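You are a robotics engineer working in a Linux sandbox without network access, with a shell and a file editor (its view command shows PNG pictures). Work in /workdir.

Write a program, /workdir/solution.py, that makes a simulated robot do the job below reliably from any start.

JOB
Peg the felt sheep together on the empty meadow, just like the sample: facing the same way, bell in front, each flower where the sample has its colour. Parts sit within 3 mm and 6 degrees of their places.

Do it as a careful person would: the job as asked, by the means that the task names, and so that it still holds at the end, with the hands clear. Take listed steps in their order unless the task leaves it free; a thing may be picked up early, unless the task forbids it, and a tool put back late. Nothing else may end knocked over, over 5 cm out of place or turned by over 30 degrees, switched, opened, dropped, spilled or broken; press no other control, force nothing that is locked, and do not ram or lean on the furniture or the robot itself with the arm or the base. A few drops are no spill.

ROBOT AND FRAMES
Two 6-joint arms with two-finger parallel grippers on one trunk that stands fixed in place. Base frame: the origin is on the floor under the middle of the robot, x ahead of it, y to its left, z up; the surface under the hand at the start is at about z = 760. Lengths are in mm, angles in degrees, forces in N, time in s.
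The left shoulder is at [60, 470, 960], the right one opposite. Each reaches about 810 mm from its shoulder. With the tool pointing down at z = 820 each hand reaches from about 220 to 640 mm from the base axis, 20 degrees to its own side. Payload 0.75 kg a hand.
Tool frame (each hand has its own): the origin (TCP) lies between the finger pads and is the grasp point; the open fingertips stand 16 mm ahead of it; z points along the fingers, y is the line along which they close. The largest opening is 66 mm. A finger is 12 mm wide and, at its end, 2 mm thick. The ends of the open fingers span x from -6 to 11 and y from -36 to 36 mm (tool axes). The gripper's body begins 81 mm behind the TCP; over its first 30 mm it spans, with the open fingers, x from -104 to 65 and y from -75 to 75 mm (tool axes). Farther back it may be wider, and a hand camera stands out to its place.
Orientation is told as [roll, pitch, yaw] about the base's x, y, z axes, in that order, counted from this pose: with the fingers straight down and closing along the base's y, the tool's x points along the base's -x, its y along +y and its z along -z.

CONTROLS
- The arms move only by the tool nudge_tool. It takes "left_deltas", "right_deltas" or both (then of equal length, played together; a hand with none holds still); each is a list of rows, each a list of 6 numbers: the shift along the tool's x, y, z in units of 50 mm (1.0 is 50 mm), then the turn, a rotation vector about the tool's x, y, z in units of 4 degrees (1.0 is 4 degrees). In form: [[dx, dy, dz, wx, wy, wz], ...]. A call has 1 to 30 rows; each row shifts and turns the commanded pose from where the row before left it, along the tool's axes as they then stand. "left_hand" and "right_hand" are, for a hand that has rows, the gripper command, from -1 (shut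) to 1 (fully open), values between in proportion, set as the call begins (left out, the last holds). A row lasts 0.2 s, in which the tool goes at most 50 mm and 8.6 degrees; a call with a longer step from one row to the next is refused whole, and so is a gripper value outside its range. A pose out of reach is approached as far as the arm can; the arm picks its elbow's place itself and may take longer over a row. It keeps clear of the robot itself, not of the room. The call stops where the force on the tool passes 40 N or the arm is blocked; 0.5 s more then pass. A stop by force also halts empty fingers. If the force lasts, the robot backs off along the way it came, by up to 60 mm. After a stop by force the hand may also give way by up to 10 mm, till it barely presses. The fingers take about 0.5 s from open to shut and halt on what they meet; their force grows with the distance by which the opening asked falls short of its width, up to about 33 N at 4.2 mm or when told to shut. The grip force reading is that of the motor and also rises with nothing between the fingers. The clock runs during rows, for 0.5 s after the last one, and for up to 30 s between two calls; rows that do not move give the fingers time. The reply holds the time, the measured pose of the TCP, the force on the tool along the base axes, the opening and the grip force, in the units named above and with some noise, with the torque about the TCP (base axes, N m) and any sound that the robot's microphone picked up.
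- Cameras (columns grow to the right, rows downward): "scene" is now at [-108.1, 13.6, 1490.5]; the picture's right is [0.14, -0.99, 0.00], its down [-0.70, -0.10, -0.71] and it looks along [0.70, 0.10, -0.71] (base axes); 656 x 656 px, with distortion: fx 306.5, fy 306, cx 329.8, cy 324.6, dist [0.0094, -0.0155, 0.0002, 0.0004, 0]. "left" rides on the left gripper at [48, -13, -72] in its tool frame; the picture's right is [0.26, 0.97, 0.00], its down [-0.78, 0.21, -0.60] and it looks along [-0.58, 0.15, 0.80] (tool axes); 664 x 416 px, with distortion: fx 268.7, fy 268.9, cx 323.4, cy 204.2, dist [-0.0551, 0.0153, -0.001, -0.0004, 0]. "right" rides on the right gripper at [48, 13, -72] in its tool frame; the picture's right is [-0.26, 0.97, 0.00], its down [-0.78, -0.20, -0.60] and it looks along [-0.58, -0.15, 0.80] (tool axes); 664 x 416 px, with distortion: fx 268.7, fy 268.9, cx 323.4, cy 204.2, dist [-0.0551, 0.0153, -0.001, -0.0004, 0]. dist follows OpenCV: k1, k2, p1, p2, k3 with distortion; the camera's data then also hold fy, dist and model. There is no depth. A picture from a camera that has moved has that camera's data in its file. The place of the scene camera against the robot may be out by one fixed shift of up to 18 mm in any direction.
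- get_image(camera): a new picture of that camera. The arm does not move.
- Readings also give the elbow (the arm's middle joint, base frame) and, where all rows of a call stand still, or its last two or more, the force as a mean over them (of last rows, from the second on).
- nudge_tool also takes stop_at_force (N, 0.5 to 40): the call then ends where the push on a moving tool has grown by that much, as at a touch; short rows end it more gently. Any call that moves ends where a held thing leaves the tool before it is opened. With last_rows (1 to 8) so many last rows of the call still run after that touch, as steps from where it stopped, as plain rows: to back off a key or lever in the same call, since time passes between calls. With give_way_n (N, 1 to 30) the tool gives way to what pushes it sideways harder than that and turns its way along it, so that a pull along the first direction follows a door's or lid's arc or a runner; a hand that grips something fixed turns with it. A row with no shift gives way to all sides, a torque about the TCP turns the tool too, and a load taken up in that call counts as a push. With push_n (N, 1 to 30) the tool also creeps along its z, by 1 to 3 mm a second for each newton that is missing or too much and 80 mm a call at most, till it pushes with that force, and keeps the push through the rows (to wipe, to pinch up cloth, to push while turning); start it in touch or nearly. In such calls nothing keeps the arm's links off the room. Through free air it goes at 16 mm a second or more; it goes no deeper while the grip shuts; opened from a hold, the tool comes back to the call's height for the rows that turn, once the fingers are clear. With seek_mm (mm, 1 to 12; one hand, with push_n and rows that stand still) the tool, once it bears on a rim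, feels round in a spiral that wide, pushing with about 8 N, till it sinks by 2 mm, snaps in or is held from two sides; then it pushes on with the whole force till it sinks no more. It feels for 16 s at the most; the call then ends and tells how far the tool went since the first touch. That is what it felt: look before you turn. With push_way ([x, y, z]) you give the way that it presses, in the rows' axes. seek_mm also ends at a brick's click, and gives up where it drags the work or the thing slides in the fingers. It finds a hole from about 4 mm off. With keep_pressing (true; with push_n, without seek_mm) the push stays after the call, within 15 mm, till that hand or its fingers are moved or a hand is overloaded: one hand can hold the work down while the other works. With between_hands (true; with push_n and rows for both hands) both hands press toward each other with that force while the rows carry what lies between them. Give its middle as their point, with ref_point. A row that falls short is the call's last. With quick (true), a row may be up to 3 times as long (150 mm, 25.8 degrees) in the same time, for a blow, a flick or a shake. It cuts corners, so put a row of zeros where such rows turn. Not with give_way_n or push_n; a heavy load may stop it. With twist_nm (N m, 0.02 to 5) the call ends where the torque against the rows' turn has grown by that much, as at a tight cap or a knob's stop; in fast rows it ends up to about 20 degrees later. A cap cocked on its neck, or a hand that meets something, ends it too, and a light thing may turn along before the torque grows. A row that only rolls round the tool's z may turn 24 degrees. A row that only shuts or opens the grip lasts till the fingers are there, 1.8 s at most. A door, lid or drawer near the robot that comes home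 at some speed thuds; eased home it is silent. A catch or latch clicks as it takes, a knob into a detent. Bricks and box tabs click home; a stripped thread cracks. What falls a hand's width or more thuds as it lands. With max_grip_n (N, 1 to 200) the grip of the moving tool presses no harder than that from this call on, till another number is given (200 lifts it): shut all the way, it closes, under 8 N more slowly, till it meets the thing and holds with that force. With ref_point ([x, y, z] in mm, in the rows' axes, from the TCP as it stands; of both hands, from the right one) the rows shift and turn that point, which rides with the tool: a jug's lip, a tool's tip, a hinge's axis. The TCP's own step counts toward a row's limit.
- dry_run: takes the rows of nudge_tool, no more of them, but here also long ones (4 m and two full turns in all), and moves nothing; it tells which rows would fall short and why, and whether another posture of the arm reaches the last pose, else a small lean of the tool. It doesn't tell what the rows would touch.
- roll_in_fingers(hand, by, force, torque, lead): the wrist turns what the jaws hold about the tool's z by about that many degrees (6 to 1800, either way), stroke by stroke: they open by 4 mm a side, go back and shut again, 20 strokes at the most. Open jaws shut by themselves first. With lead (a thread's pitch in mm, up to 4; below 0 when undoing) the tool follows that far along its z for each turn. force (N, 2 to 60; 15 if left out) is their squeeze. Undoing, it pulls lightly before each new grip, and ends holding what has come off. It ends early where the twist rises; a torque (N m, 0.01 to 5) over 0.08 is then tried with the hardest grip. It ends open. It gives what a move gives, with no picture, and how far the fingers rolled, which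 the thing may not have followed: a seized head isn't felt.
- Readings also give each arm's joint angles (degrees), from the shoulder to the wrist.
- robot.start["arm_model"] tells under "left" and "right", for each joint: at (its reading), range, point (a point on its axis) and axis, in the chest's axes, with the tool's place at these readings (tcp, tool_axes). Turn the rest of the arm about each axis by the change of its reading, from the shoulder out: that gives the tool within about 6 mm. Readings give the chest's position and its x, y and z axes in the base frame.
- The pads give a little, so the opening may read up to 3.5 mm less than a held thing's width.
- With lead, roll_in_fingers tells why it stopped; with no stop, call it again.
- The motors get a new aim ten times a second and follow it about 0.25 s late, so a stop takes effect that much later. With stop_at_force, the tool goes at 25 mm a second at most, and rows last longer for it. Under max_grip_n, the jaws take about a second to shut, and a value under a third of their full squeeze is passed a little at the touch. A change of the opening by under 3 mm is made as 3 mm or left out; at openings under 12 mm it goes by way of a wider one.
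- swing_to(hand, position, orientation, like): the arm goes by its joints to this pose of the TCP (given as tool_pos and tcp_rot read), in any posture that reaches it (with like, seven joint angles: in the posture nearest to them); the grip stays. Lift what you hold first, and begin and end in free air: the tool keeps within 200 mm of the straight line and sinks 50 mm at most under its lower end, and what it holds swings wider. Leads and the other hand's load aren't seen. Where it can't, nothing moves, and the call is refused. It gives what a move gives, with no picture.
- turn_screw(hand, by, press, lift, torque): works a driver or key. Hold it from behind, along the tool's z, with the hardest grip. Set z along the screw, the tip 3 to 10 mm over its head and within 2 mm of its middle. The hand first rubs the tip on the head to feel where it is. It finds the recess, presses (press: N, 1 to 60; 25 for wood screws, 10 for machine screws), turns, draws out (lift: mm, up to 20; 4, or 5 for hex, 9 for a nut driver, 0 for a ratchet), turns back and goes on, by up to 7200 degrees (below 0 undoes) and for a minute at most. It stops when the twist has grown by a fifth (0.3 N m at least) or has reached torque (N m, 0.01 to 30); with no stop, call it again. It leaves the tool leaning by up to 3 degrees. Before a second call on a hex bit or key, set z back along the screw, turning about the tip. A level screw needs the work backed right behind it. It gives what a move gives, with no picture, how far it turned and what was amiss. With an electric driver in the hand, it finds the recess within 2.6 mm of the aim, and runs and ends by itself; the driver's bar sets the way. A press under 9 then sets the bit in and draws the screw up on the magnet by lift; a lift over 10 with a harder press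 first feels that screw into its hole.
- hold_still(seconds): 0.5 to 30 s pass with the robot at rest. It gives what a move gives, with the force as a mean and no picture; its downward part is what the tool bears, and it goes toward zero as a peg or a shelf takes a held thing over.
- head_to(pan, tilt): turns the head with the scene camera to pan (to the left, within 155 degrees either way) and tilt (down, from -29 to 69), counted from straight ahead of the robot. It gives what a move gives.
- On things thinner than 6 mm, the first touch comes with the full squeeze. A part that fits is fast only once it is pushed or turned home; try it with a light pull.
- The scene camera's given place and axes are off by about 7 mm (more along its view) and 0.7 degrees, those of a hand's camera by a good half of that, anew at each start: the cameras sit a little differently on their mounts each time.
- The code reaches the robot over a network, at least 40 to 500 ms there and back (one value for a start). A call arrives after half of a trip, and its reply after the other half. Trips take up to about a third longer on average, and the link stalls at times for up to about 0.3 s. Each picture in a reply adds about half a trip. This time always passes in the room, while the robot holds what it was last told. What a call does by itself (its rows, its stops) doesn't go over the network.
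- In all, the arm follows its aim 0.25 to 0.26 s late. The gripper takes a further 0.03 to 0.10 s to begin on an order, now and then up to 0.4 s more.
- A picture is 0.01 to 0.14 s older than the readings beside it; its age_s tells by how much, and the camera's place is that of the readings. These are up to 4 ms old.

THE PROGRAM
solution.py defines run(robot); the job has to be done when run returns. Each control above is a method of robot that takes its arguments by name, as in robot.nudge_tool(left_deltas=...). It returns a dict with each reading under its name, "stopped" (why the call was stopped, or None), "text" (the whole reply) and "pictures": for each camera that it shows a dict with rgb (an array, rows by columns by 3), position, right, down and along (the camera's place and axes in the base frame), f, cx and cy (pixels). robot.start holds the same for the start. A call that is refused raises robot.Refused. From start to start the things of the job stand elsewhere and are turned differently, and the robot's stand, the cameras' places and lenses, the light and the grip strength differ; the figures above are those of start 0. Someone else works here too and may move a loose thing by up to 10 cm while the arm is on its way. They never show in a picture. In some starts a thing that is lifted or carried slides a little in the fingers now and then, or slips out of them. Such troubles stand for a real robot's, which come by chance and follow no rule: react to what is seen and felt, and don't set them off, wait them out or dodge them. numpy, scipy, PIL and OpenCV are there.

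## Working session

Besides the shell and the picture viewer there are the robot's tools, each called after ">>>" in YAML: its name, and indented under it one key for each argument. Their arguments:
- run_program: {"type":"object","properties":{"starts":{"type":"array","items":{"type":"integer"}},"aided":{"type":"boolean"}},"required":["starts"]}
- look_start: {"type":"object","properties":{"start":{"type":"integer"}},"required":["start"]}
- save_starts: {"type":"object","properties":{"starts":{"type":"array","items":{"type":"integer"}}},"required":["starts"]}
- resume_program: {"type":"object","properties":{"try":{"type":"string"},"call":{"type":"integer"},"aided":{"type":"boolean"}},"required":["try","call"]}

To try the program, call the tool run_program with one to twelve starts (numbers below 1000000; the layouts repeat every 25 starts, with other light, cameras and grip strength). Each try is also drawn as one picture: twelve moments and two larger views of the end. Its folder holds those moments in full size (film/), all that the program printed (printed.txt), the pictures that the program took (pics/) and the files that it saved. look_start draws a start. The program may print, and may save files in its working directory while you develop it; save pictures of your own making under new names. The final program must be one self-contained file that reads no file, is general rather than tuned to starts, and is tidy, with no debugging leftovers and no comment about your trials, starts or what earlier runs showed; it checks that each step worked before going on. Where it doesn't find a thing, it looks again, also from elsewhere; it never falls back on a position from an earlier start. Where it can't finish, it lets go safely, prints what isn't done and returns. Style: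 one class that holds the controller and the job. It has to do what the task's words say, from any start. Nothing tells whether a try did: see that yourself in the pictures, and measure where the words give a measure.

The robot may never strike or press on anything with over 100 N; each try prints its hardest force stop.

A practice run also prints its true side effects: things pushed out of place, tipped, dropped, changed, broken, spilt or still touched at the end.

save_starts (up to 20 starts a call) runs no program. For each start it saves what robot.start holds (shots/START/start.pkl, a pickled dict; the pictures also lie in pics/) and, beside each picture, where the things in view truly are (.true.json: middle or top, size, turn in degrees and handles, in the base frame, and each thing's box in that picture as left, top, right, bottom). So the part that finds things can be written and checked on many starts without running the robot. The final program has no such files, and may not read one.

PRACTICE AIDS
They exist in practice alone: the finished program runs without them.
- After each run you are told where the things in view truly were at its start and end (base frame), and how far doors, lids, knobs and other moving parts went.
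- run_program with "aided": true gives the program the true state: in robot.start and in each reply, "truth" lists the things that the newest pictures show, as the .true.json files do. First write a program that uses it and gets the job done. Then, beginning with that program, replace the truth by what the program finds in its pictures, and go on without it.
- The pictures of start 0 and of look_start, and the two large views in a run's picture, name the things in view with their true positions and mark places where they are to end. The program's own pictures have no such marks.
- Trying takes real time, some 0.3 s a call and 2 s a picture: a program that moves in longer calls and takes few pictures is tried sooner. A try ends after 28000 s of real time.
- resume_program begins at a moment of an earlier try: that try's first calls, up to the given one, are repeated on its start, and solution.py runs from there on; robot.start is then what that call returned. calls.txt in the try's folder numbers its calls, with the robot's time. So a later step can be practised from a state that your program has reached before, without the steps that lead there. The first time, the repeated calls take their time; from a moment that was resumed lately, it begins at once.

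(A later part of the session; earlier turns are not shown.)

```bash
cd /workdir && wc -l src/*.py dev/*.py && cat src/a_geom.py src/b_shapes.py
```

```text
   165 src/a_geom.py
   419 src/b_shapes.py
   387 src/c_vision.py
   279 src/e_motion.py
   282 src/f_survey.py
   142 src/g_plan.py
   340 src/h_job.py
     8 dev/b1.py
    19 dev/b2.py
     6 dev/b3.py
    34 dev/base0.py
     8 dev/crop.py
    47 dev/dry.py
    16 dev/e1.py
   150 dev/e10.py
    17 dev/e11.py
    17 dev/e12.py
    24 dev/e2.py
    28 dev/e3.py
    48 dev/e4.py
    18 dev/e5.py
    85 dev/e6.py
   100 dev/e7.py
    35 dev/e8.py
    30 dev/e9.py
     5 dev/ed.py
    27 dev/f1.py
    43 dev/f2.py
    79 dev/f3.py
    11 dev/f4.py
    21 dev/f5.py
    13 dev/f6.py
    20 dev/fr.py
    29 dev/fr2.py
    31 dev/fr3.py
     7 dev/fr4.py
     5 dev/fr5.py
    10 dev/fr6.py
     8 dev/g1.py
    13 dev/g2.py
    17 dev/g3.py
     7 dev/j1.py
    20 dev/j2.py
    10 dev/j3.py
    19 dev/k1.py
    22 dev/k2.py
    27 dev/k3.py
    17 dev/k4.py
    34 dev/k5.py
    25 dev/k6.py
    16 dev/k7.py
    31 dev/kin.py
   144 dev/lib.py
    30 dev/logger.py
    19 dev/mont.py
    13 dev/mv.py
    13 dev/n1.py
    33 dev/p1.py
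    18 dev/p2.py
     9 dev/p3.py
     8 dev/p4.py
    33 dev/pl.py
    13 dev/plot.py
    27 dev/q1.py
     4 dev/q2.py
    26 dev/q3.py
    12 dev/r1.py
    12 dev/r2.py
    19 dev/r3.py
     7 dev/r4.py
     6 dev/r5.py
    12 dev/r6.py
     8 dev/r7.py
     6 dev/r8.py
    16 dev/rep.py
     7 dev/res.py
    13 dev/s1.py
    10 dev/sl.py
    12 dev/sl2.py
    15 dev/st1.py
    12 dev/st2.py
    12 dev/st3.py
    12 dev/st4.py
    10 dev/st5.py
    13 dev/t1.py
    11 dev/t10.py
    14 dev/t11.py
    16 dev/t2.py
    16 dev/t3.py
    17 dev/t4.py
    10 dev/t5.py
    37 dev/t6.py
    21 dev/t7.py
    47 dev/t8.py
     9 dev/t9.py
     7 dev/tr.py
     8 dev/tr2.py
    83 dev/trace.py
     5 dev/v1.py
    26 dev/v2.py
    32 dev/vis0.py
    18 dev/x1.py
    16 dev/x2.py
  4268 total
"""Peg the felt sheep together on the empty meadow, like the sample.

Lengths are in mm, angles in degrees, poses are 4 x 4 matrices in the base frame.
"""
import contextlib
import functools
import itertools
from types import SimpleNamespace as Record

import cv2
import numpy as np
from scipy import ndimage
from scipy.optimize import least_squares
from scipy.spatial import ConvexHull, KDTree
from scipy.spatial.transform import Rotation

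TABLE = 760.0
HANDS = ("left", "right")
OTHER = {"left": "right", "right": "left"}
FULL_OPEN = 66.0


# ---------------------------------------------------------------- geometry

def shift(x=0.0, y=0.0, z=0.0):
    pose = np.eye(4)
    pose[:3, 3] = x, y, z
    return pose


def turn(axis, angle):
    """Rotation about one axis; an array of angles gives an array of poses."""
    angle = np.radians(angle)
    i, j = {"x": (1, 2), "y": (2, 0), "z": (0, 1)}[axis]
    pose = np.zeros(np.shape(angle) + (4, 4)) + np.eye(4)
    pose[..., i, i] = pose[..., j, j] = np.cos(angle)
    pose[..., j, i] = np.sin(angle)
    pose[..., i, j] = -np.sin(angle)
    return pose


def twist(six):
    """Pose from a shift and a rotation vector."""
    pose = shift(*six[:3])
    pose[:3, :3] = Rotation.from_rotvec(np.radians(six[3:])).as_matrix()
    return pose


def untwist(pose):
    return np.r_[pose[:3, 3], np.degrees(Rotation.from_matrix(pose[:3, :3]).as_rotvec())]


def inv(pose):
    return np.linalg.inv(pose)


def carry(pose, points):
    """Points (n x 3) moved by one pose, or by each of an array of poses."""
    return np.asarray(points, float) @ np.swapaxes(pose[..., :3, :3], -1, -2) + (
        pose[..., None, :3, 3] if pose.ndim > 2 else pose[:3, 3])


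def norm(vectors):
    return np.linalg.norm(vectors, axis=-1)


def wrap(angle):
    return (angle + 180.0) % 360.0 - 180.0


def heading(vector):
    return np.degrees(np.arctan2(vector[1], vector[0]))


def angle_between(a, b):
    return np.degrees(np.arccos(np.clip(np.sum(a * b, -1) / norm(a) / norm(b), -1, 1)))


def difference(pose, reference):
    """Shift and rotation, in base axes, that lead from the reference to the pose."""
    return np.r_[pose[:3, 3] - reference[:3, 3], untwist(pose @ inv(reference))[3:]]


def blend(a, b, share):
    step = difference(b, a) * share
    return shift(*(a[:3, 3] + step[:3])) @ twist(np.r_[0, 0, 0, step[3:]]) @ shift(*-a[:3, 3]) @ a


def align(model, seen):
    """The level pose that lays the model's points best on those seen, and how far each is then off."""
    model, seen = (np.asarray(points, float)[:, :2] @ [1, 1j] for points in (model, seen))
    spin = np.exp(1j * np.angle(np.vdot(model - model.mean(), seen - seen.mean())))
    origin = seen.mean() - spin * model.mean()
    return shift(origin.real, origin.imag, TABLE) @ turn("z", np.angle(spin, True)), np.abs(origin + spin * model - seen)


def pointing(azimuth, lean, spin=0.0):
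    """Tool orientation: the fingers lean from straight down toward the azimuth."""
    return turn("z", azimuth) @ turn("y", -np.asarray(lean)) @ turn("z", spin) @ turn("y", 180.0)


# ---------------------------------------------------------------- arm kinematics

def arm_geometry(start, hand):
    """Link lengths and joint ranges of a six-joint arm with a spherical wrist."""
    model = start["arm_model"][hand]
    points = np.array(model["point"]) + start["chest position"]
    shoulder, elbow, wrist = points[1], points[3], points[5]
    bend = angle_between(elbow - shoulder, wrist - elbow) - model["at"][3]
    return Record(
        shoulder=shoulder, upper=norm(elbow - shoulder), fore=norm(wrist - elbow), crank=-bend,
        tool=norm(np.array(model["tcp"]) + start["chest position"] - wrist),
        sense=np.sign(model["axis"][0][2]), range=np.array(model["range"])[[0, 1, 3, 4, 5, 6]])


def forward(arm, joints):
    """Frames of the elbow, the wrist and the tool."""
    q = np.moveaxis(np.asarray(joints, float), -1, 0)
    elbow = (shift(*arm.shoulder) @ turn("z", arm.sense * q[0]) @ turn("y", q[1] + arm.crank)
             @ shift(z=arm.upper))
    wrist = elbow @ turn("y", q[2] - arm.crank) @ shift(z=arm.fore)
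    tool = (wrist @ turn("z", arm.sense * q[3]) @ turn("y", q[4]) @ turn("z", arm.sense * q[5])
            @ shift(z=arm.tool))
    return elbow, wrist, tool


def inverse(arm, tool):
    """Joint angles with the elbow up and the wrist bent down; NaN where out of reach."""
    reach = tool[..., :3, 3] - arm.tool * tool[..., :3, 2] - arm.shoulder
    azimuth = np.degrees(np.arctan2(reach[..., 1], reach[..., 0]))
    with np.errstate(invalid="ignore"):
        bend = np.arccos((norm(reach) ** 2 - arm.upper ** 2 - arm.fore ** 2) / (2 * arm.upper * arm.fore))
    upper = np.degrees(np.arctan2(norm(reach[..., :2]), reach[..., 2])
                       - np.arctan2(arm.fore * np.sin(bend), arm.upper + arm.fore * np.cos(bend)))
    bend = np.degrees(bend)
    rest = turn("y", -upper - bend) @ turn("z", -azimuth) @ tool
    return np.stack([
        arm.sense * azimuth, upper - arm.crank, bend + arm.crank,
        arm.sense * np.degrees(np.arctan2(rest[..., 1, 2], rest[..., 0, 2])),
        np.degrees(np.arccos(np.clip(rest[..., 2, 2], -1, 1))),
        arm.sense * np.degrees(np.arctan2(rest[..., 2, 1], -rest[..., 2, 0]))], -1)


def senses(path):
    """For each step of a path, the way in which each joint turns or has last turned."""
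    ways = [np.zeros(6)]
    for step in np.diff(path, axis=0):
        ways.append(np.where(np.abs(step) > 0.004, np.sign(step), ways[-1]))
    return np.array(ways[1:])


def read_pose(reply, hand):
    roll, pitch, yaw = reply[hand + "_tcp_rot"]
    return (shift(*reply[hand + "_tool_pos"]) @ turn("z", yaw) @ turn("y", pitch) @ turn("x", roll)
            @ turn("y", 180.0))


def read_joints(arm, reply, hand):
    """The joint angles that agree best with the rounded readings of both the joints and the tool."""
    joints = np.delete(reply[hand + "_joint angles"], 2)
    here, *moved = forward(arm, joints + np.r_[np.zeros((1, 6)), 0.01 * np.eye(6)])[2]
    weights = np.array([1, 1, 1, 0.7, 0.7, 0.7])
    rows = np.array([difference(pose, here) * weights / 0.01 for pose in moved]).T
    return joints + np.linalg.solve(rows.T @ rows + 2 * np.eye(6),
                                    rows.T @ (difference(read_pose(reply, hand), here) * weights))

# ---------------------------------------------------------------- shapes
# A shape is a list of convex pieces. A piece with a facing is a mark or a hole's mouth on another.

class Thing(Record):
    """A record that is equal to itself alone."""
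    __eq__, __ne__, __hash__ = object.__eq__, object.__ne__, object.__hash__


def piece(points, stuff, facing=None, on=0, trust=1.0, like=None):
    points = np.array(points, float)
    centre = (points.min(0) + points.max(0)) / 2
    solid = facing is None
    return Record(points=points, stuff=stuff, like=like or stuff, on=on, trust=trust, solid=solid, cloud=None,
                  facing=None if solid else np.array(facing, float), centre=centre,
                  radius=norm(points - centre).max(),
                  planes=np.unique(ConvexHull(points).equations.round(4), axis=0) if solid else None)


def ring(a, b=None, z=0.0, x=0.0, y=0.0, count=20):
    angle = np.linspace(0, 2 * np.pi, count, endpoint=False)
    grow = 2 / (1 + np.cos(np.pi / count))
    return np.c_[x + grow * a * np.cos(angle), y + grow * (b or a) * np.sin(angle), np.full(count, z)]


def turned(*profile, x=0.0, y=0.0):
    """Points of a round body from (height, radius) pairs."""
    return np.concatenate([ring(radius, z=z, x=x, y=y) for z, radius in profile])


def squared(*profile, x=0.0, y=0.0):
    """Points of a four-sided body from (height, half length, half width) triples."""
    return np.array([(x + i * a, y + j * b, z) for z, a, b in profile for i in (-1, 1) for j in (-1, 1)])


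def ovoid(radii, centre=(0, 0, 0), power=2.0, count=140):
    k = np.arange(count) + 0.5
    z = 1 - 2 * k / count
    ways = np.c_[np.sqrt(1 - z * z) * np.cos(2.39996 * k), np.sqrt(1 - z * z) * np.sin(2.39996 * k), z]
    ways /= np.sum(np.abs(ways) ** power, 1)[:, None] ** (1 / power)
    return ways * (1 + 1.7 / count) * radii + centre


def place(shape, pose, doubt=(3, 3, 3, 3, 3, 3), floor=-np.inf):
    """A shape at a pose that may be out by the doubt, in the axes of its pivot; what lies below the floor is hidden."""
    return Thing(shape=shape, pose=pose, doubt=np.array(doubt, float), pivot=shift(*shape[0].centre), floor=floor)


def squashed(shape, middle, axis, factor):
    """A shape pressed flatter along an axis."""
    return [piece(old.points + np.outer((old.points - middle) @ axis, axis) * (factor - 1),
                  old.stuff, old.facing, old.on, old.trust, old.like) for old in shape]


def cloud(thing):
    """Points spread over a thing's surface, in the base frame."""
    solids = [piece for piece in thing.shape if piece.solid]
    for piece in solids:
        if piece.cloud is None:
            gap = np.clip(piece.radius / 12, 3, 9)
            patches = []
            for corners in piece.points[ConvexHull(piece.points).simplices]:
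                steps = int(norm(corners - np.roll(corners, 1, 0)).max() / gap * 1.5) + 1
                i, j = np.triu_indices(steps + 1)
                patches.append(np.c_[i, j - i, steps - j] @ corners / steps)
            points = np.concatenate(patches)
            piece.cloud = points[np.unique(np.round(points / gap), axis=0, return_index=True)[1]]
    return carry(thing.pose, np.concatenate([piece.cloud for piece in solids]))


def clearance(shape, pose, points, enough=40.0):
    """Least distance between a shape at this pose and the points; below zero where they overlap."""
    local = carry(inv(pose), points)
    least = enough
    for piece in shape:
        if piece.solid:
            near = local[np.sum((local - piece.centre) ** 2, 1) < (piece.radius + max(least, 0)) ** 2]
            if len(near):
                least = min(least, (near @ piece.planes[:, :3].T + piece.planes[:, 3]).max(1).min())
    return least


def lowest(shape, poses):
    return (poses[..., 2, :3] @ np.concatenate([piece.points for piece in shape]).T).min(-1) + poses[..., 2, 3]


@functools.lru_cache(None)
def gripper(opening):
    """The gripper about the point between its fingers; the first four pieces are the fingers."""
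    tip = [(x, y, FINGERTIP) for x in (-5, 5) for y in (0, 1.7)]
    middle = [(-16.3, 3, -16), (13.8, 3, -16), (-14, 15.5, -16), (11.4, 15.3, -16)]
    root = [(x, y, z) for x, z in ((-33, -52), (-27, -82), (33, -45), (27, -82)) for y in (5, 29)]
    fingers = [piece((np.array(points) + [0, opening / 2, 0]) * [1, side, 1], stuff, like="finger")
               for side in (1, -1) for points, stuff in ((tip + middle, "finger"), (middle + root, None))]
    return fingers + GRIPPER_BODY


FINGERTIP = 16.0
GRIPPER_BODY = [piece(points, None, like="finger") for points in (
    squared((-81, 33, 76), (-112, 40, 76), x=-3),
    squared((-112, 30, 28), (-220, 34, 34), x=-3),
    squared((-62, 14, 24), (-98, 20, 24), x=48),
    squared((-106, 12, 24), (-125, 38, 24), (-162, 38, 24), x=-70) + np.repeat([[-25, 0, 0], [0, 0, 0]], [4, 8], 0))]
FOREARM = [piece(turned((-330, 42), (30, 42)), None, like="finger")]
UP, DOWN = (0, 0, 1), (0, 0, -1)
LEG_HOLES = [(8 + i * 19, 14 + j * 11) for i in (-1, 1) for j in (-1, 1)]
FLOWER_HOLES = [(-54, -12), (-24, -35), (14, -38), (48, -25)]
MEADOW_TOP = 20.0
MEADOW = [
    piece(np.r_[ring(68.6, 51, z=MEADOW_TOP, count=40), ring(70.1, 52.5, z=17.9, count=40)], "grass", trust=0.2),
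    piece(np.r_[ring(75, 57, count=30), ring(75, 57, z=16, count=30)], None, like="bark")
] + [piece(ring(radius, z=MEADOW_TOP, x=x, y=y), "not grass", UP)
     for holes, radius in ((LEG_HOLES, 6.0), (FLOWER_HOLES, 3.45)) for x, y in holes]


def mark(stuff, centre, azimuth, rise, points, on=0, trust=1.0):
    """A flat mark on a piece, looking toward this azimuth and this high above the level."""
    frame = shift(*centre) @ turn("z", azimuth) @ turn("y", 90 - rise)
    return piece(carry(frame, points), stuff, frame[:3, 2], on, trust)


def on_skull(points):
    """These points, lifted or lowered onto the top of the head."""
    inside = 1 - np.sum(((points[:, :2] - SKULL_CENTRE[:2]) / SKULL_RADII[:2]) ** 2, 1)
    return np.c_[points[:, :2], SKULL_CENTRE[2] + SKULL_RADII[2] * np.sqrt(inside)]


def flower(colour):
    petal = ovoid((4.2, 4.7, 4.2), (7.5, 0, 37.4), count=50)
    return [piece(turned((0, 2.4), (0.8, 2.9), (36, 2.9)), "stem")] + [
        piece(carry(turn("z", angle), petal), colour, trust=0.4) for angle in range(0, 360, 60)
    ] + [piece(ovoid((5, 5, 4.5), (0, 0, 38.5), count=50), None, like=colour)]


NECK, TAIL = -27.6, 32.5
SKULL_CENTRE, SKULL_RADII = np.array([3.9, 0, 15.9]), np.array([24.3, 18.2, 19.1])
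CROWN, EAR_SLOT = -2.0, (12.9, 9.6)
LEG = [piece(turned((0, 3.8), (2.6, 5.5), (53.4, 5.5), (56, 3.8)), "black")]
BODY, STANDING_BODY = ([
    piece(ovoid((44.1, 27.6, 22.2), (0, 0, 21.2), 3.9, 200), "wool", trust=0.15),
    piece(squared((46, 4.4, 4.4), (69.6, 4.4, 4.4), (70.5, 3.8, 3.8), x=NECK), "peg", trust=peg_trust),
    piece(turned((40, 14), (46, 14), x=NECK), None, like="wool"),
    mark("pit", (TAIL, 0, 42.5), 0, 78, ring(3.3, count=12))] for peg_trust in (0.25, 1.0))
COLLAR = [
    piece(turned((0, 14), (1, 15), (7.7, 15), (8.7, 14)), "red", trust=0.5),
    piece(ovoid((4, 4, 4), (-18.6, 0, 4.5), count=80), "gold"),
    piece(squared((8.7, 4.7, 4.7)), "pit", UP)]
HEAD = [
    piece(np.maximum(ovoid(SKULL_RADII, SKULL_CENTRE), [-99, -99, 0]), "black", trust=0.4),
    piece(np.r_[ovoid((5.5, 9.8, 10.3), (-21.7, 0, 10.2)), ovoid((12.4, 14.4, 12.9), (-8.7, 0, 13.9))],
          "black", trust=0.4),
    piece(on_skull(ring(3.3, x=CROWN, count=12)), "pit", (-0.2, 0, 1)),
    mark("skin", (-26.9, 0, 13.8), 180, 20, ring(4.4, count=12), on=1)
] + [piece(on_skull(squared((0, 4.2, 2.5), x=EAR_SLOT[0], y=side * EAR_SLOT[1])), "pit", (0.1, 0.6 * side, 0.8))
     for side in (1, -1)
     ] + [mark("white", (-10.4, 12.1 * side, 23.2), 123 * side, 24, ring(4.6, count=12)) for side in (1, -1)]
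EAR = [
    piece(carry(shift(0, 11.8, 14.3) @ turn("x", -3.3), ovoid((7.8, 14.6, 5.0), power=2.2)), "black", trust=0.6),
    piece(squared((0, 3.3, 1.4), (1.3, 3.9, 2.0), (14, 3.9, 2.0)), "black"),
    mark("skin", (0, 14.7, 18.3), 90, 86.7, ring(9.4, 4.1, count=16))]
TUFT = [
    piece(ovoid((9.7, 9.7, 9.2), (0, 0, 19.7)), "wool", trust=0.2),
    piece(turned((0, 2.4), (0.8, 2.9), (14, 2.9)), "peg")]
COLOURS = ("yellow", "pink", "blue", "orange")
SHAPES = dict(leg=LEG, body=BODY, collar=COLLAR, head=HEAD, ear=EAR, tuft=TUFT,
              **{colour: flower(colour) for colour in COLOURS})
SIGN = [piece(squared((0, 45, 18.3), (36, 45, 0.5)), "wool", trust=0.5)]
RACK_TOP, RACK_FLOOR = 14.0, 4.0
RACK_WIDE_HOLES = [(x, y) for x in (0, 38) for y in (-20, 20)]
RACK_FLOWER_HOLES = [(x, y) for x in (117, 159) for y in (-20, 20)]
RACK_NARROW_HOLES = [(75, -20), (75, 20)] + RACK_FLOWER_HOLES
RACK = [piece(squared((0, 114, 40), (RACK_TOP, 114, 40), x=60), None, like="rack")] + [
    piece(ring(radius, z=RACK_TOP, x=x, y=y), "pit", UP)
    for holes, radius in ((RACK_WIDE_HOLES, 6.0), (RACK_NARROW_HOLES, 3.45)) for x, y in holes]
RACKED = ("leg",) + COLOURS
PEGGED = RACKED + ("tuft",)
FLAT = ("ear", "collar")


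def new_kind(stuff, middle, radius, period, squeeze, fallen, usual=((0, 0),), tipping=()):
    """A kind of part.

    It has a main blob of a stuff, looks the same after a turn by the period about its axis (0: any turn) and is
    gripped with a force. The tilts are pairs of pitch and roll: in which it may lie after a fall, in which it usually
    rests, and from which it tips over when it is let go."""
    return Record(stuff=stuff, middle=middle, radius=radius, period=period, squeeze=squeeze,
                  fallen=list(fallen), usual=list(usual), tipping=list(tipping))


KINDS = dict(
    body=new_kind("wool", (0, 0, 21), 28, 360, 20, [(0, 90), (0, -90), (90, 0), (-90, 0), (-155, 0)]),
    **{colour: new_kind(colour, (0, 0, 37), 10, 60, 11, [(0, 78), (180, 0)]) for colour in COLOURS},
    collar=new_kind("red", (0, 0, 5), 14, 360, 8, [(0, 90)]),
    head=new_kind("black", (0, 0, 15), 18, 360, 15,
                  [(0, 90), (0, -90), (0, 180), (-20, 0), (0, 45), (0, -45), (0, 135), (0, -135)]),
    leg=new_kind("black", (0, 0, 32), 6, 0, 20, [(90, 0)]),
    ear=new_kind("black", (0, 10, 13), 9, 360, 9, [(73, 0), (-73, 0), (180, 0)],
                 usual=[(12.6, -28.4), (-12.6, -28.4)], tipping=[(0, -65), (0, -80)]),
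    tuft=new_kind("wool", (0, 0, 19.7), 9, 0, 6, [(70, 0)]))


def resting(kind, tilts, spot, level, step=20):
    """Poses in which a part of this kind may rest on a level with its main blob over a spot."""
    info, poses = KINDS[kind], []
    for pitch, roll in tilts:
        period = info.period if (pitch, roll) in ((0, 0), (180, 0)) else 360
        for yaw in np.arange(0, max(period, 1), step):
            pose = turn("z", yaw) @ turn("x", roll) @ turn("y", pitch)
            poses.append(shift(*(spot[:2] - carry(pose, info.middle)[:2]), level - lowest(SHAPES[kind], pose)) @ pose)
    return poses


def merged(things, frame):
    """One shape, in this frame, made of several things; what lies below their floors is cut off."""
    shape = []
    for thing in things:
        first = len(shape)
        for old in thing.shape:
            points = carry(thing.pose, old.points)
            if old.solid and points[:, 2].max() > thing.floor + 1:
                points[:, 2] = np.maximum(points[:, 2], thing.floor - 2)
            facing = None if old.solid else frame[:3, :3].T @ thing.pose[:3, :3] @ old.facing
            shape.append(piece(carry(inv(frame), points), old.stuff, facing, old.on + first, old.trust, old.like))
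    return shape


def move_with(things, pose):
    """Let the first of these things go to this pose, and the others with it."""
    motion = pose @ inv(things[0].pose)
    for thing in things:
        thing.pose = motion @ thing.pose


def new_seat(kind, base, offset, depth, peck=3.5, tip=(0, 0, 0)):
    """A place for a part: its pose on a base, how deep it goes, how deep it is tried, and where its peg or hole is."""
    return Thing(kind=kind, base=base, offset=offset, depth=depth, peck=peck, tip=np.array(tip, float), part=None, tries=0)


def sheep_seats(ground, colours, facing):
    """The seats of all parts on the seat that holds the meadow, in stages; within a stage the order is free."""
    body = new_seat("body", ground, shift(*np.mean(LEG_HOLES, 0), 50.7) @ turn("z", facing), 12, 5)
    head = new_seat("head", body, shift(NECK - 10, 0, 54.5), 16, 4, (10, 0, 0))
    return [[*(new_seat("leg", ground, shift(*hole, 6), 14) for hole in LEG_HOLES),
             *(new_seat(colour, ground, shift(*hole, 6), 14) for colour, hole in zip(colours, FLOWER_HOLES))],
            [body], [new_seat("tuft", body, shift(TAIL, 0, 32), 10.5)],
            [new_seat("collar", body, shift(NECK, 0, 45.5), 25, 5)], [head],
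            [new_seat("ear", head, shift(EAR_SLOT[0], side * EAR_SLOT[1], 22.7) @ turn("z", 90 - 90 * side), 8)
             for side in (1, -1)],
            [new_seat("tuft", head, shift(CROWN, 0, 22), 12)]]


def seat_pose(seat):
    """Where a seat's part belongs, going by the nearest part below it that is there."""
    return (seat.base.part.pose if seat.base.part else seat_pose(seat.base)) @ seat.offset


def stand_in(seat):
    return place(SHAPES[seat.kind], seat_pose(seat))


def symmetries(kind):
    """The turns about its axis after which a part looks the same."""
    return turn("z", np.arange(0, 360, KINDS[kind].period or 15))


def mouth(seat, height=0.0):
    """The place where a part's peg or hole first meets its seat, or this high above it."""
    return carry(seat_pose(seat), seat.tip + [0, 0, seat.depth + height])


def seat_floor(seat):
    """The height below which a seated part is hidden."""
    return seat_pose(seat)[2, 3] + seat.depth + 2 if seat.kind in PEGGED + ("ear",) else -np.inf


def seat_error(seat, pose):
    """How far, in mm and in degrees, a part at this pose is from its seat."""
    error = inv(seat_pose(seat)) @ pose
    keyed = KINDS[seat.kind].period == 360
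    middle = np.array(KINDS[seat.kind].middle) * (0.5 if seat.kind in COLOURS else 1)
    return norm(carry(error, middle) - middle), norm(untwist(error)[3:]) if keyed else angle_between(error[:3, 2], UP)


def sits_well(seat, pose, leeway=1.0):
    """Whether a part at this pose is in its seat, as far as pictures tell; an ear has play in its slot."""
    distance, angle = seat_error(seat, pose)
    most_distance, most_angle = (4.5, 13) if seat.kind == "ear" else (3.5, 9)
    return distance < most_distance * leeway and angle < most_angle * leeway


def grasp_set(kind):
    """Poses of the tool on a part, with their widths and costs.

    A contact is a point between the pads, the azimuths toward which the tool may lean, the width, a cost, and the
    places of the point on the pads: how far from their tips and how far below their middle."""
    every = range(0, 360, 15)
    contacts = {
        "leg": [((0, 0, 47), every, 11, 0, ((11, 0), (6, 0), (3.5, 0)))],
        "flower": [((0, 0, 37.4), range(0, 360, 60), 22, 0, ((9, 0), (5, 0))),
                   ((0, 0, 37.4), range(30, 360, 60), 23.4, 0.5, ((9, 0), (5, 0)))],
        "body": [((x, 0, 24), (0, 180), 55, abs(x) / 30, ((14, 0),)) for x in (0, -10, 10)],
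        "collar": [((0, 0, 4.4), [a for a in every if abs(a % 180 - 90) > 35], 30, 0, ((3, 0), (3, 3))),
                   ((0, 0, 4.4), (60, 120, 240, 300), 30, 1.0, ((3, 0), (3, 3))),
                   ((-3.8, 0, 4.4), (90, 270), 37.6, 1.5, ((3, 0), (3, 3)))],
        "head": [((4, 0, 17), (0, 180), 36, 0, ((11, 0), (6, 0))),
                 ((4, 0, 17), (12, -12, 168, 192), 36.5, 0.6, ((11, 0), (6, 0))),
                 ((0.5, 0, 13), (90, 270), 55, 1.0, ((8, 0),))],
        "ear": [((0, 11, 14.4), (90, 270), 15.6, 0, ((6, 0), (4.5, 1), (3.5, 2.5), (3, 0))),
                ((0, 11, 14.4), (77, 103, 257, 283), 16.3, 1.0, ((6, 0), (4.5, 1), (3.5, 2.5))),
                ((0, 11.8, 14.3), (0, 180, 8, -8, 172, 188), 29, 1.5, ((4.5, 0), (3.5, 2.5), (3, 0), (3.5, -2.5)))],
        "tuft": [((0, 0, 19.7), every, 19.4, 0, ((6.5, 0), (4, 0)))],
    }["flower" if kind in COLOURS else kind]
    rows = [(shift(*point) @ pointing(azimuth, lean) @ shift(-rise, 0, bite - FINGERTIP), point, width,
             cost + 0.3 * pads.index((bite, rise)))
            for point, azimuths, width, cost, pads in contacts
            for azimuth, lean, (bite, rise) in itertools.product(azimuths, range(0, 180, 5), pads)]
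    if kind == "ear":
        rows += [(shift(0, 15, 14.1) @ turn("y", side) @ pointing(270, lean) @ shift(z=5 - FINGERTIP), (0, 15, 14.1), 9.9, 1.0)
                 for side in (90, -90) for lean in range(-20, 60, 5)]
    rows += [(pose @ turn("z", 180), *rest) for pose, *rest in rows]
    return Record(**dict(zip(("pose", "point", "width", "cost"), map(np.array, zip(*rows)))))


GRASPS = {kind: grasp_set(kind) for kind in KINDS}


# ---------------------------------------------------------------- room for the gripper

CELL, MARGINS = 0.5, (0.5, 1.5, 3.0, 5.5, 10.0, 15.0)
HOP = 2.5


def relief(things):
    """Maps of how high these things stand, each grown by one of the margins."""
    solids = [(carry(thing.pose, piece.points)[:, :2], piece.planes @ inv(thing.pose))
              for thing in things for piece in thing.shape if piece.solid]
    corners = np.concatenate([points for points, _ in solids])
    origin = corners.min(0) - 20
    heights = np.zeros(((corners.max(0) + 20 - origin) / CELL).astype(int), np.float32)
    for points, planes in solids:
        window = tuple(slice(int(span.min()), int(span.max()) + 1) for span in (points - origin).T / CELL)
        slope = np.where(np.abs(planes[:, 2]) < 1e-6, 1e-6, planes[:, 2])
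        levels = -((origin + CELL * (np.stack(np.mgrid[window], -1) + 0.5)) @ planes[:, :2].T + planes[:, 3]) / slope
        top, bottom = levels[..., slope > 0].min(-1), levels[..., slope < 0].max(-1)
        heights[window] = np.maximum(heights[window], top * (top > bottom))
    maps = [heights]
    for step in np.diff(MARGINS, prepend=0):
        disc = cv2.getStructuringElement(cv2.MORPH_ELLIPSE, (round(2 * step / CELL) + 1,) * 2)
        maps.append(cv2.dilate(maps[-1], disc) + np.float32(step))
    return Record(origin=origin, maps=np.stack(maps[1:], -1))


def headroom(land, points):
    """For each margin, how far a set of points could sink before it comes that near to the things of a relief."""
    size, points = land.maps.shape, np.moveaxis(points, -2, 0).astype(np.float32)
    rows, columns = (np.clip(((points[..., k] - land.origin[k]) / CELL).astype(int), 0, size[k] - 1) for k in (0, 1))
    return (points[..., 2:] - land.maps.reshape(-1, size[2]).take(rows * size[1] + columns, 0)).min(0)


def thinned(shape, gap):
    points = cloud(place(shape, np.eye(4)))
    return points[np.unique(np.round(points / gap), axis=0, return_index=True)[1]]


FINGER_POINTS = np.r_[np.linspace((-5, 0, FINGERTIP), (5, 0, FINGERTIP), 5),
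                      np.linspace((-5, 1.7, FINGERTIP), (5, 1.7, FINGERTIP), 5),
                      [point for point in thinned(gripper(0)[:1], 3) if point[2] > 5],
                      [point for point in thinned(gripper(0)[:1], 6) if point[2] <= 5], thinned(gripper(0)[1:2], 14)]
BODY_POINTS = thinned(GRIPPER_BODY, 18)
OUTER_POINTS = np.concatenate([piece.points for piece in gripper(FULL_OPEN)])
BASE_EDGE, BASE_MARGIN = (150.0, 800.0), 42.0


def base_gap(poses):
    """How much farther the gripper is from the robot's base than the robot demands."""
    near = poses[..., 0, 3] < 380
    gap = np.full(near.shape, 99.0)
    gap[near] = norm(np.maximum(carry(poses[near], OUTER_POINTS)[..., ::2] - BASE_EDGE, 0)).min(-1) - BASE_MARGIN
    return gap


def finger_points(poses, openings):
    points = FINGER_POINTS + np.multiply.outer(openings, [[0, 0.5, 0]])
    return carry(poses, np.concatenate([points, points * [1, -1, 1]], -2))


def withdrawn(poses, distance):
    """The tool raised by a distance, in the plane of its pads."""
    up = np.array(UP) - poses[..., :3, 1] * poses[..., 2:3, 1]
    moved = poses.copy()
    moved[..., :3, 3] += distance * up / norm(up)[..., None]
    return moved


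def room_cost(land, poses, widths, play, spare=0.0):
    """What it costs that things are near the gripper as it holds these widths and opens by the play.

    It may stay higher by up to the spare; how much higher it has to stay is given too."""
    opened = np.minimum(widths + play, FULL_OPEN)
    points = np.concatenate([finger_points(poses, widths - 2), finger_points(poses, opened),
                             finger_points(withdrawn(poses, 14), opened)], -2)
    fingers, body = headroom(land, points)[..., :4], headroom(land, carry(poses, BODY_POINTS))[..., 3:]
    short = -np.minimum(np.minimum(fingers[..., 0], body[..., 0]), np.minimum(points[..., 2].min(-1) - TABLE - 0.4, 0))
    near = -np.concatenate([fingers[..., 1:], body[..., 1:]], -1) - short[..., None]
    cost = np.clip(near / np.diff(MARGINS), 0, 1) @ [0.8, 0.5, 0.2, 1.0, 0.4] + 2.5 * short / max(spare, 1)
    return np.where(short <= spare, cost, np.inf), short


def hop_cost(seat):
    """What it costs to put a part down on its way; the more, the more often that has been done for this seat."""
    return HOP + max(seat.tries - 2, 0)


def best_way(part, costs, detours=None):
    """The hand and the grasp that cost least."""
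    hand, k = np.unravel_index(np.argmin(costs), costs.shape)
    grasps = GRASPS[part.kind]
    return Record(part=part, hand=HANDS[hand], pose=grasps.pose[k], point=grasps.point[k], width=grasps.width[k],
                  cost=costs[hand, k], detours=detours)
```

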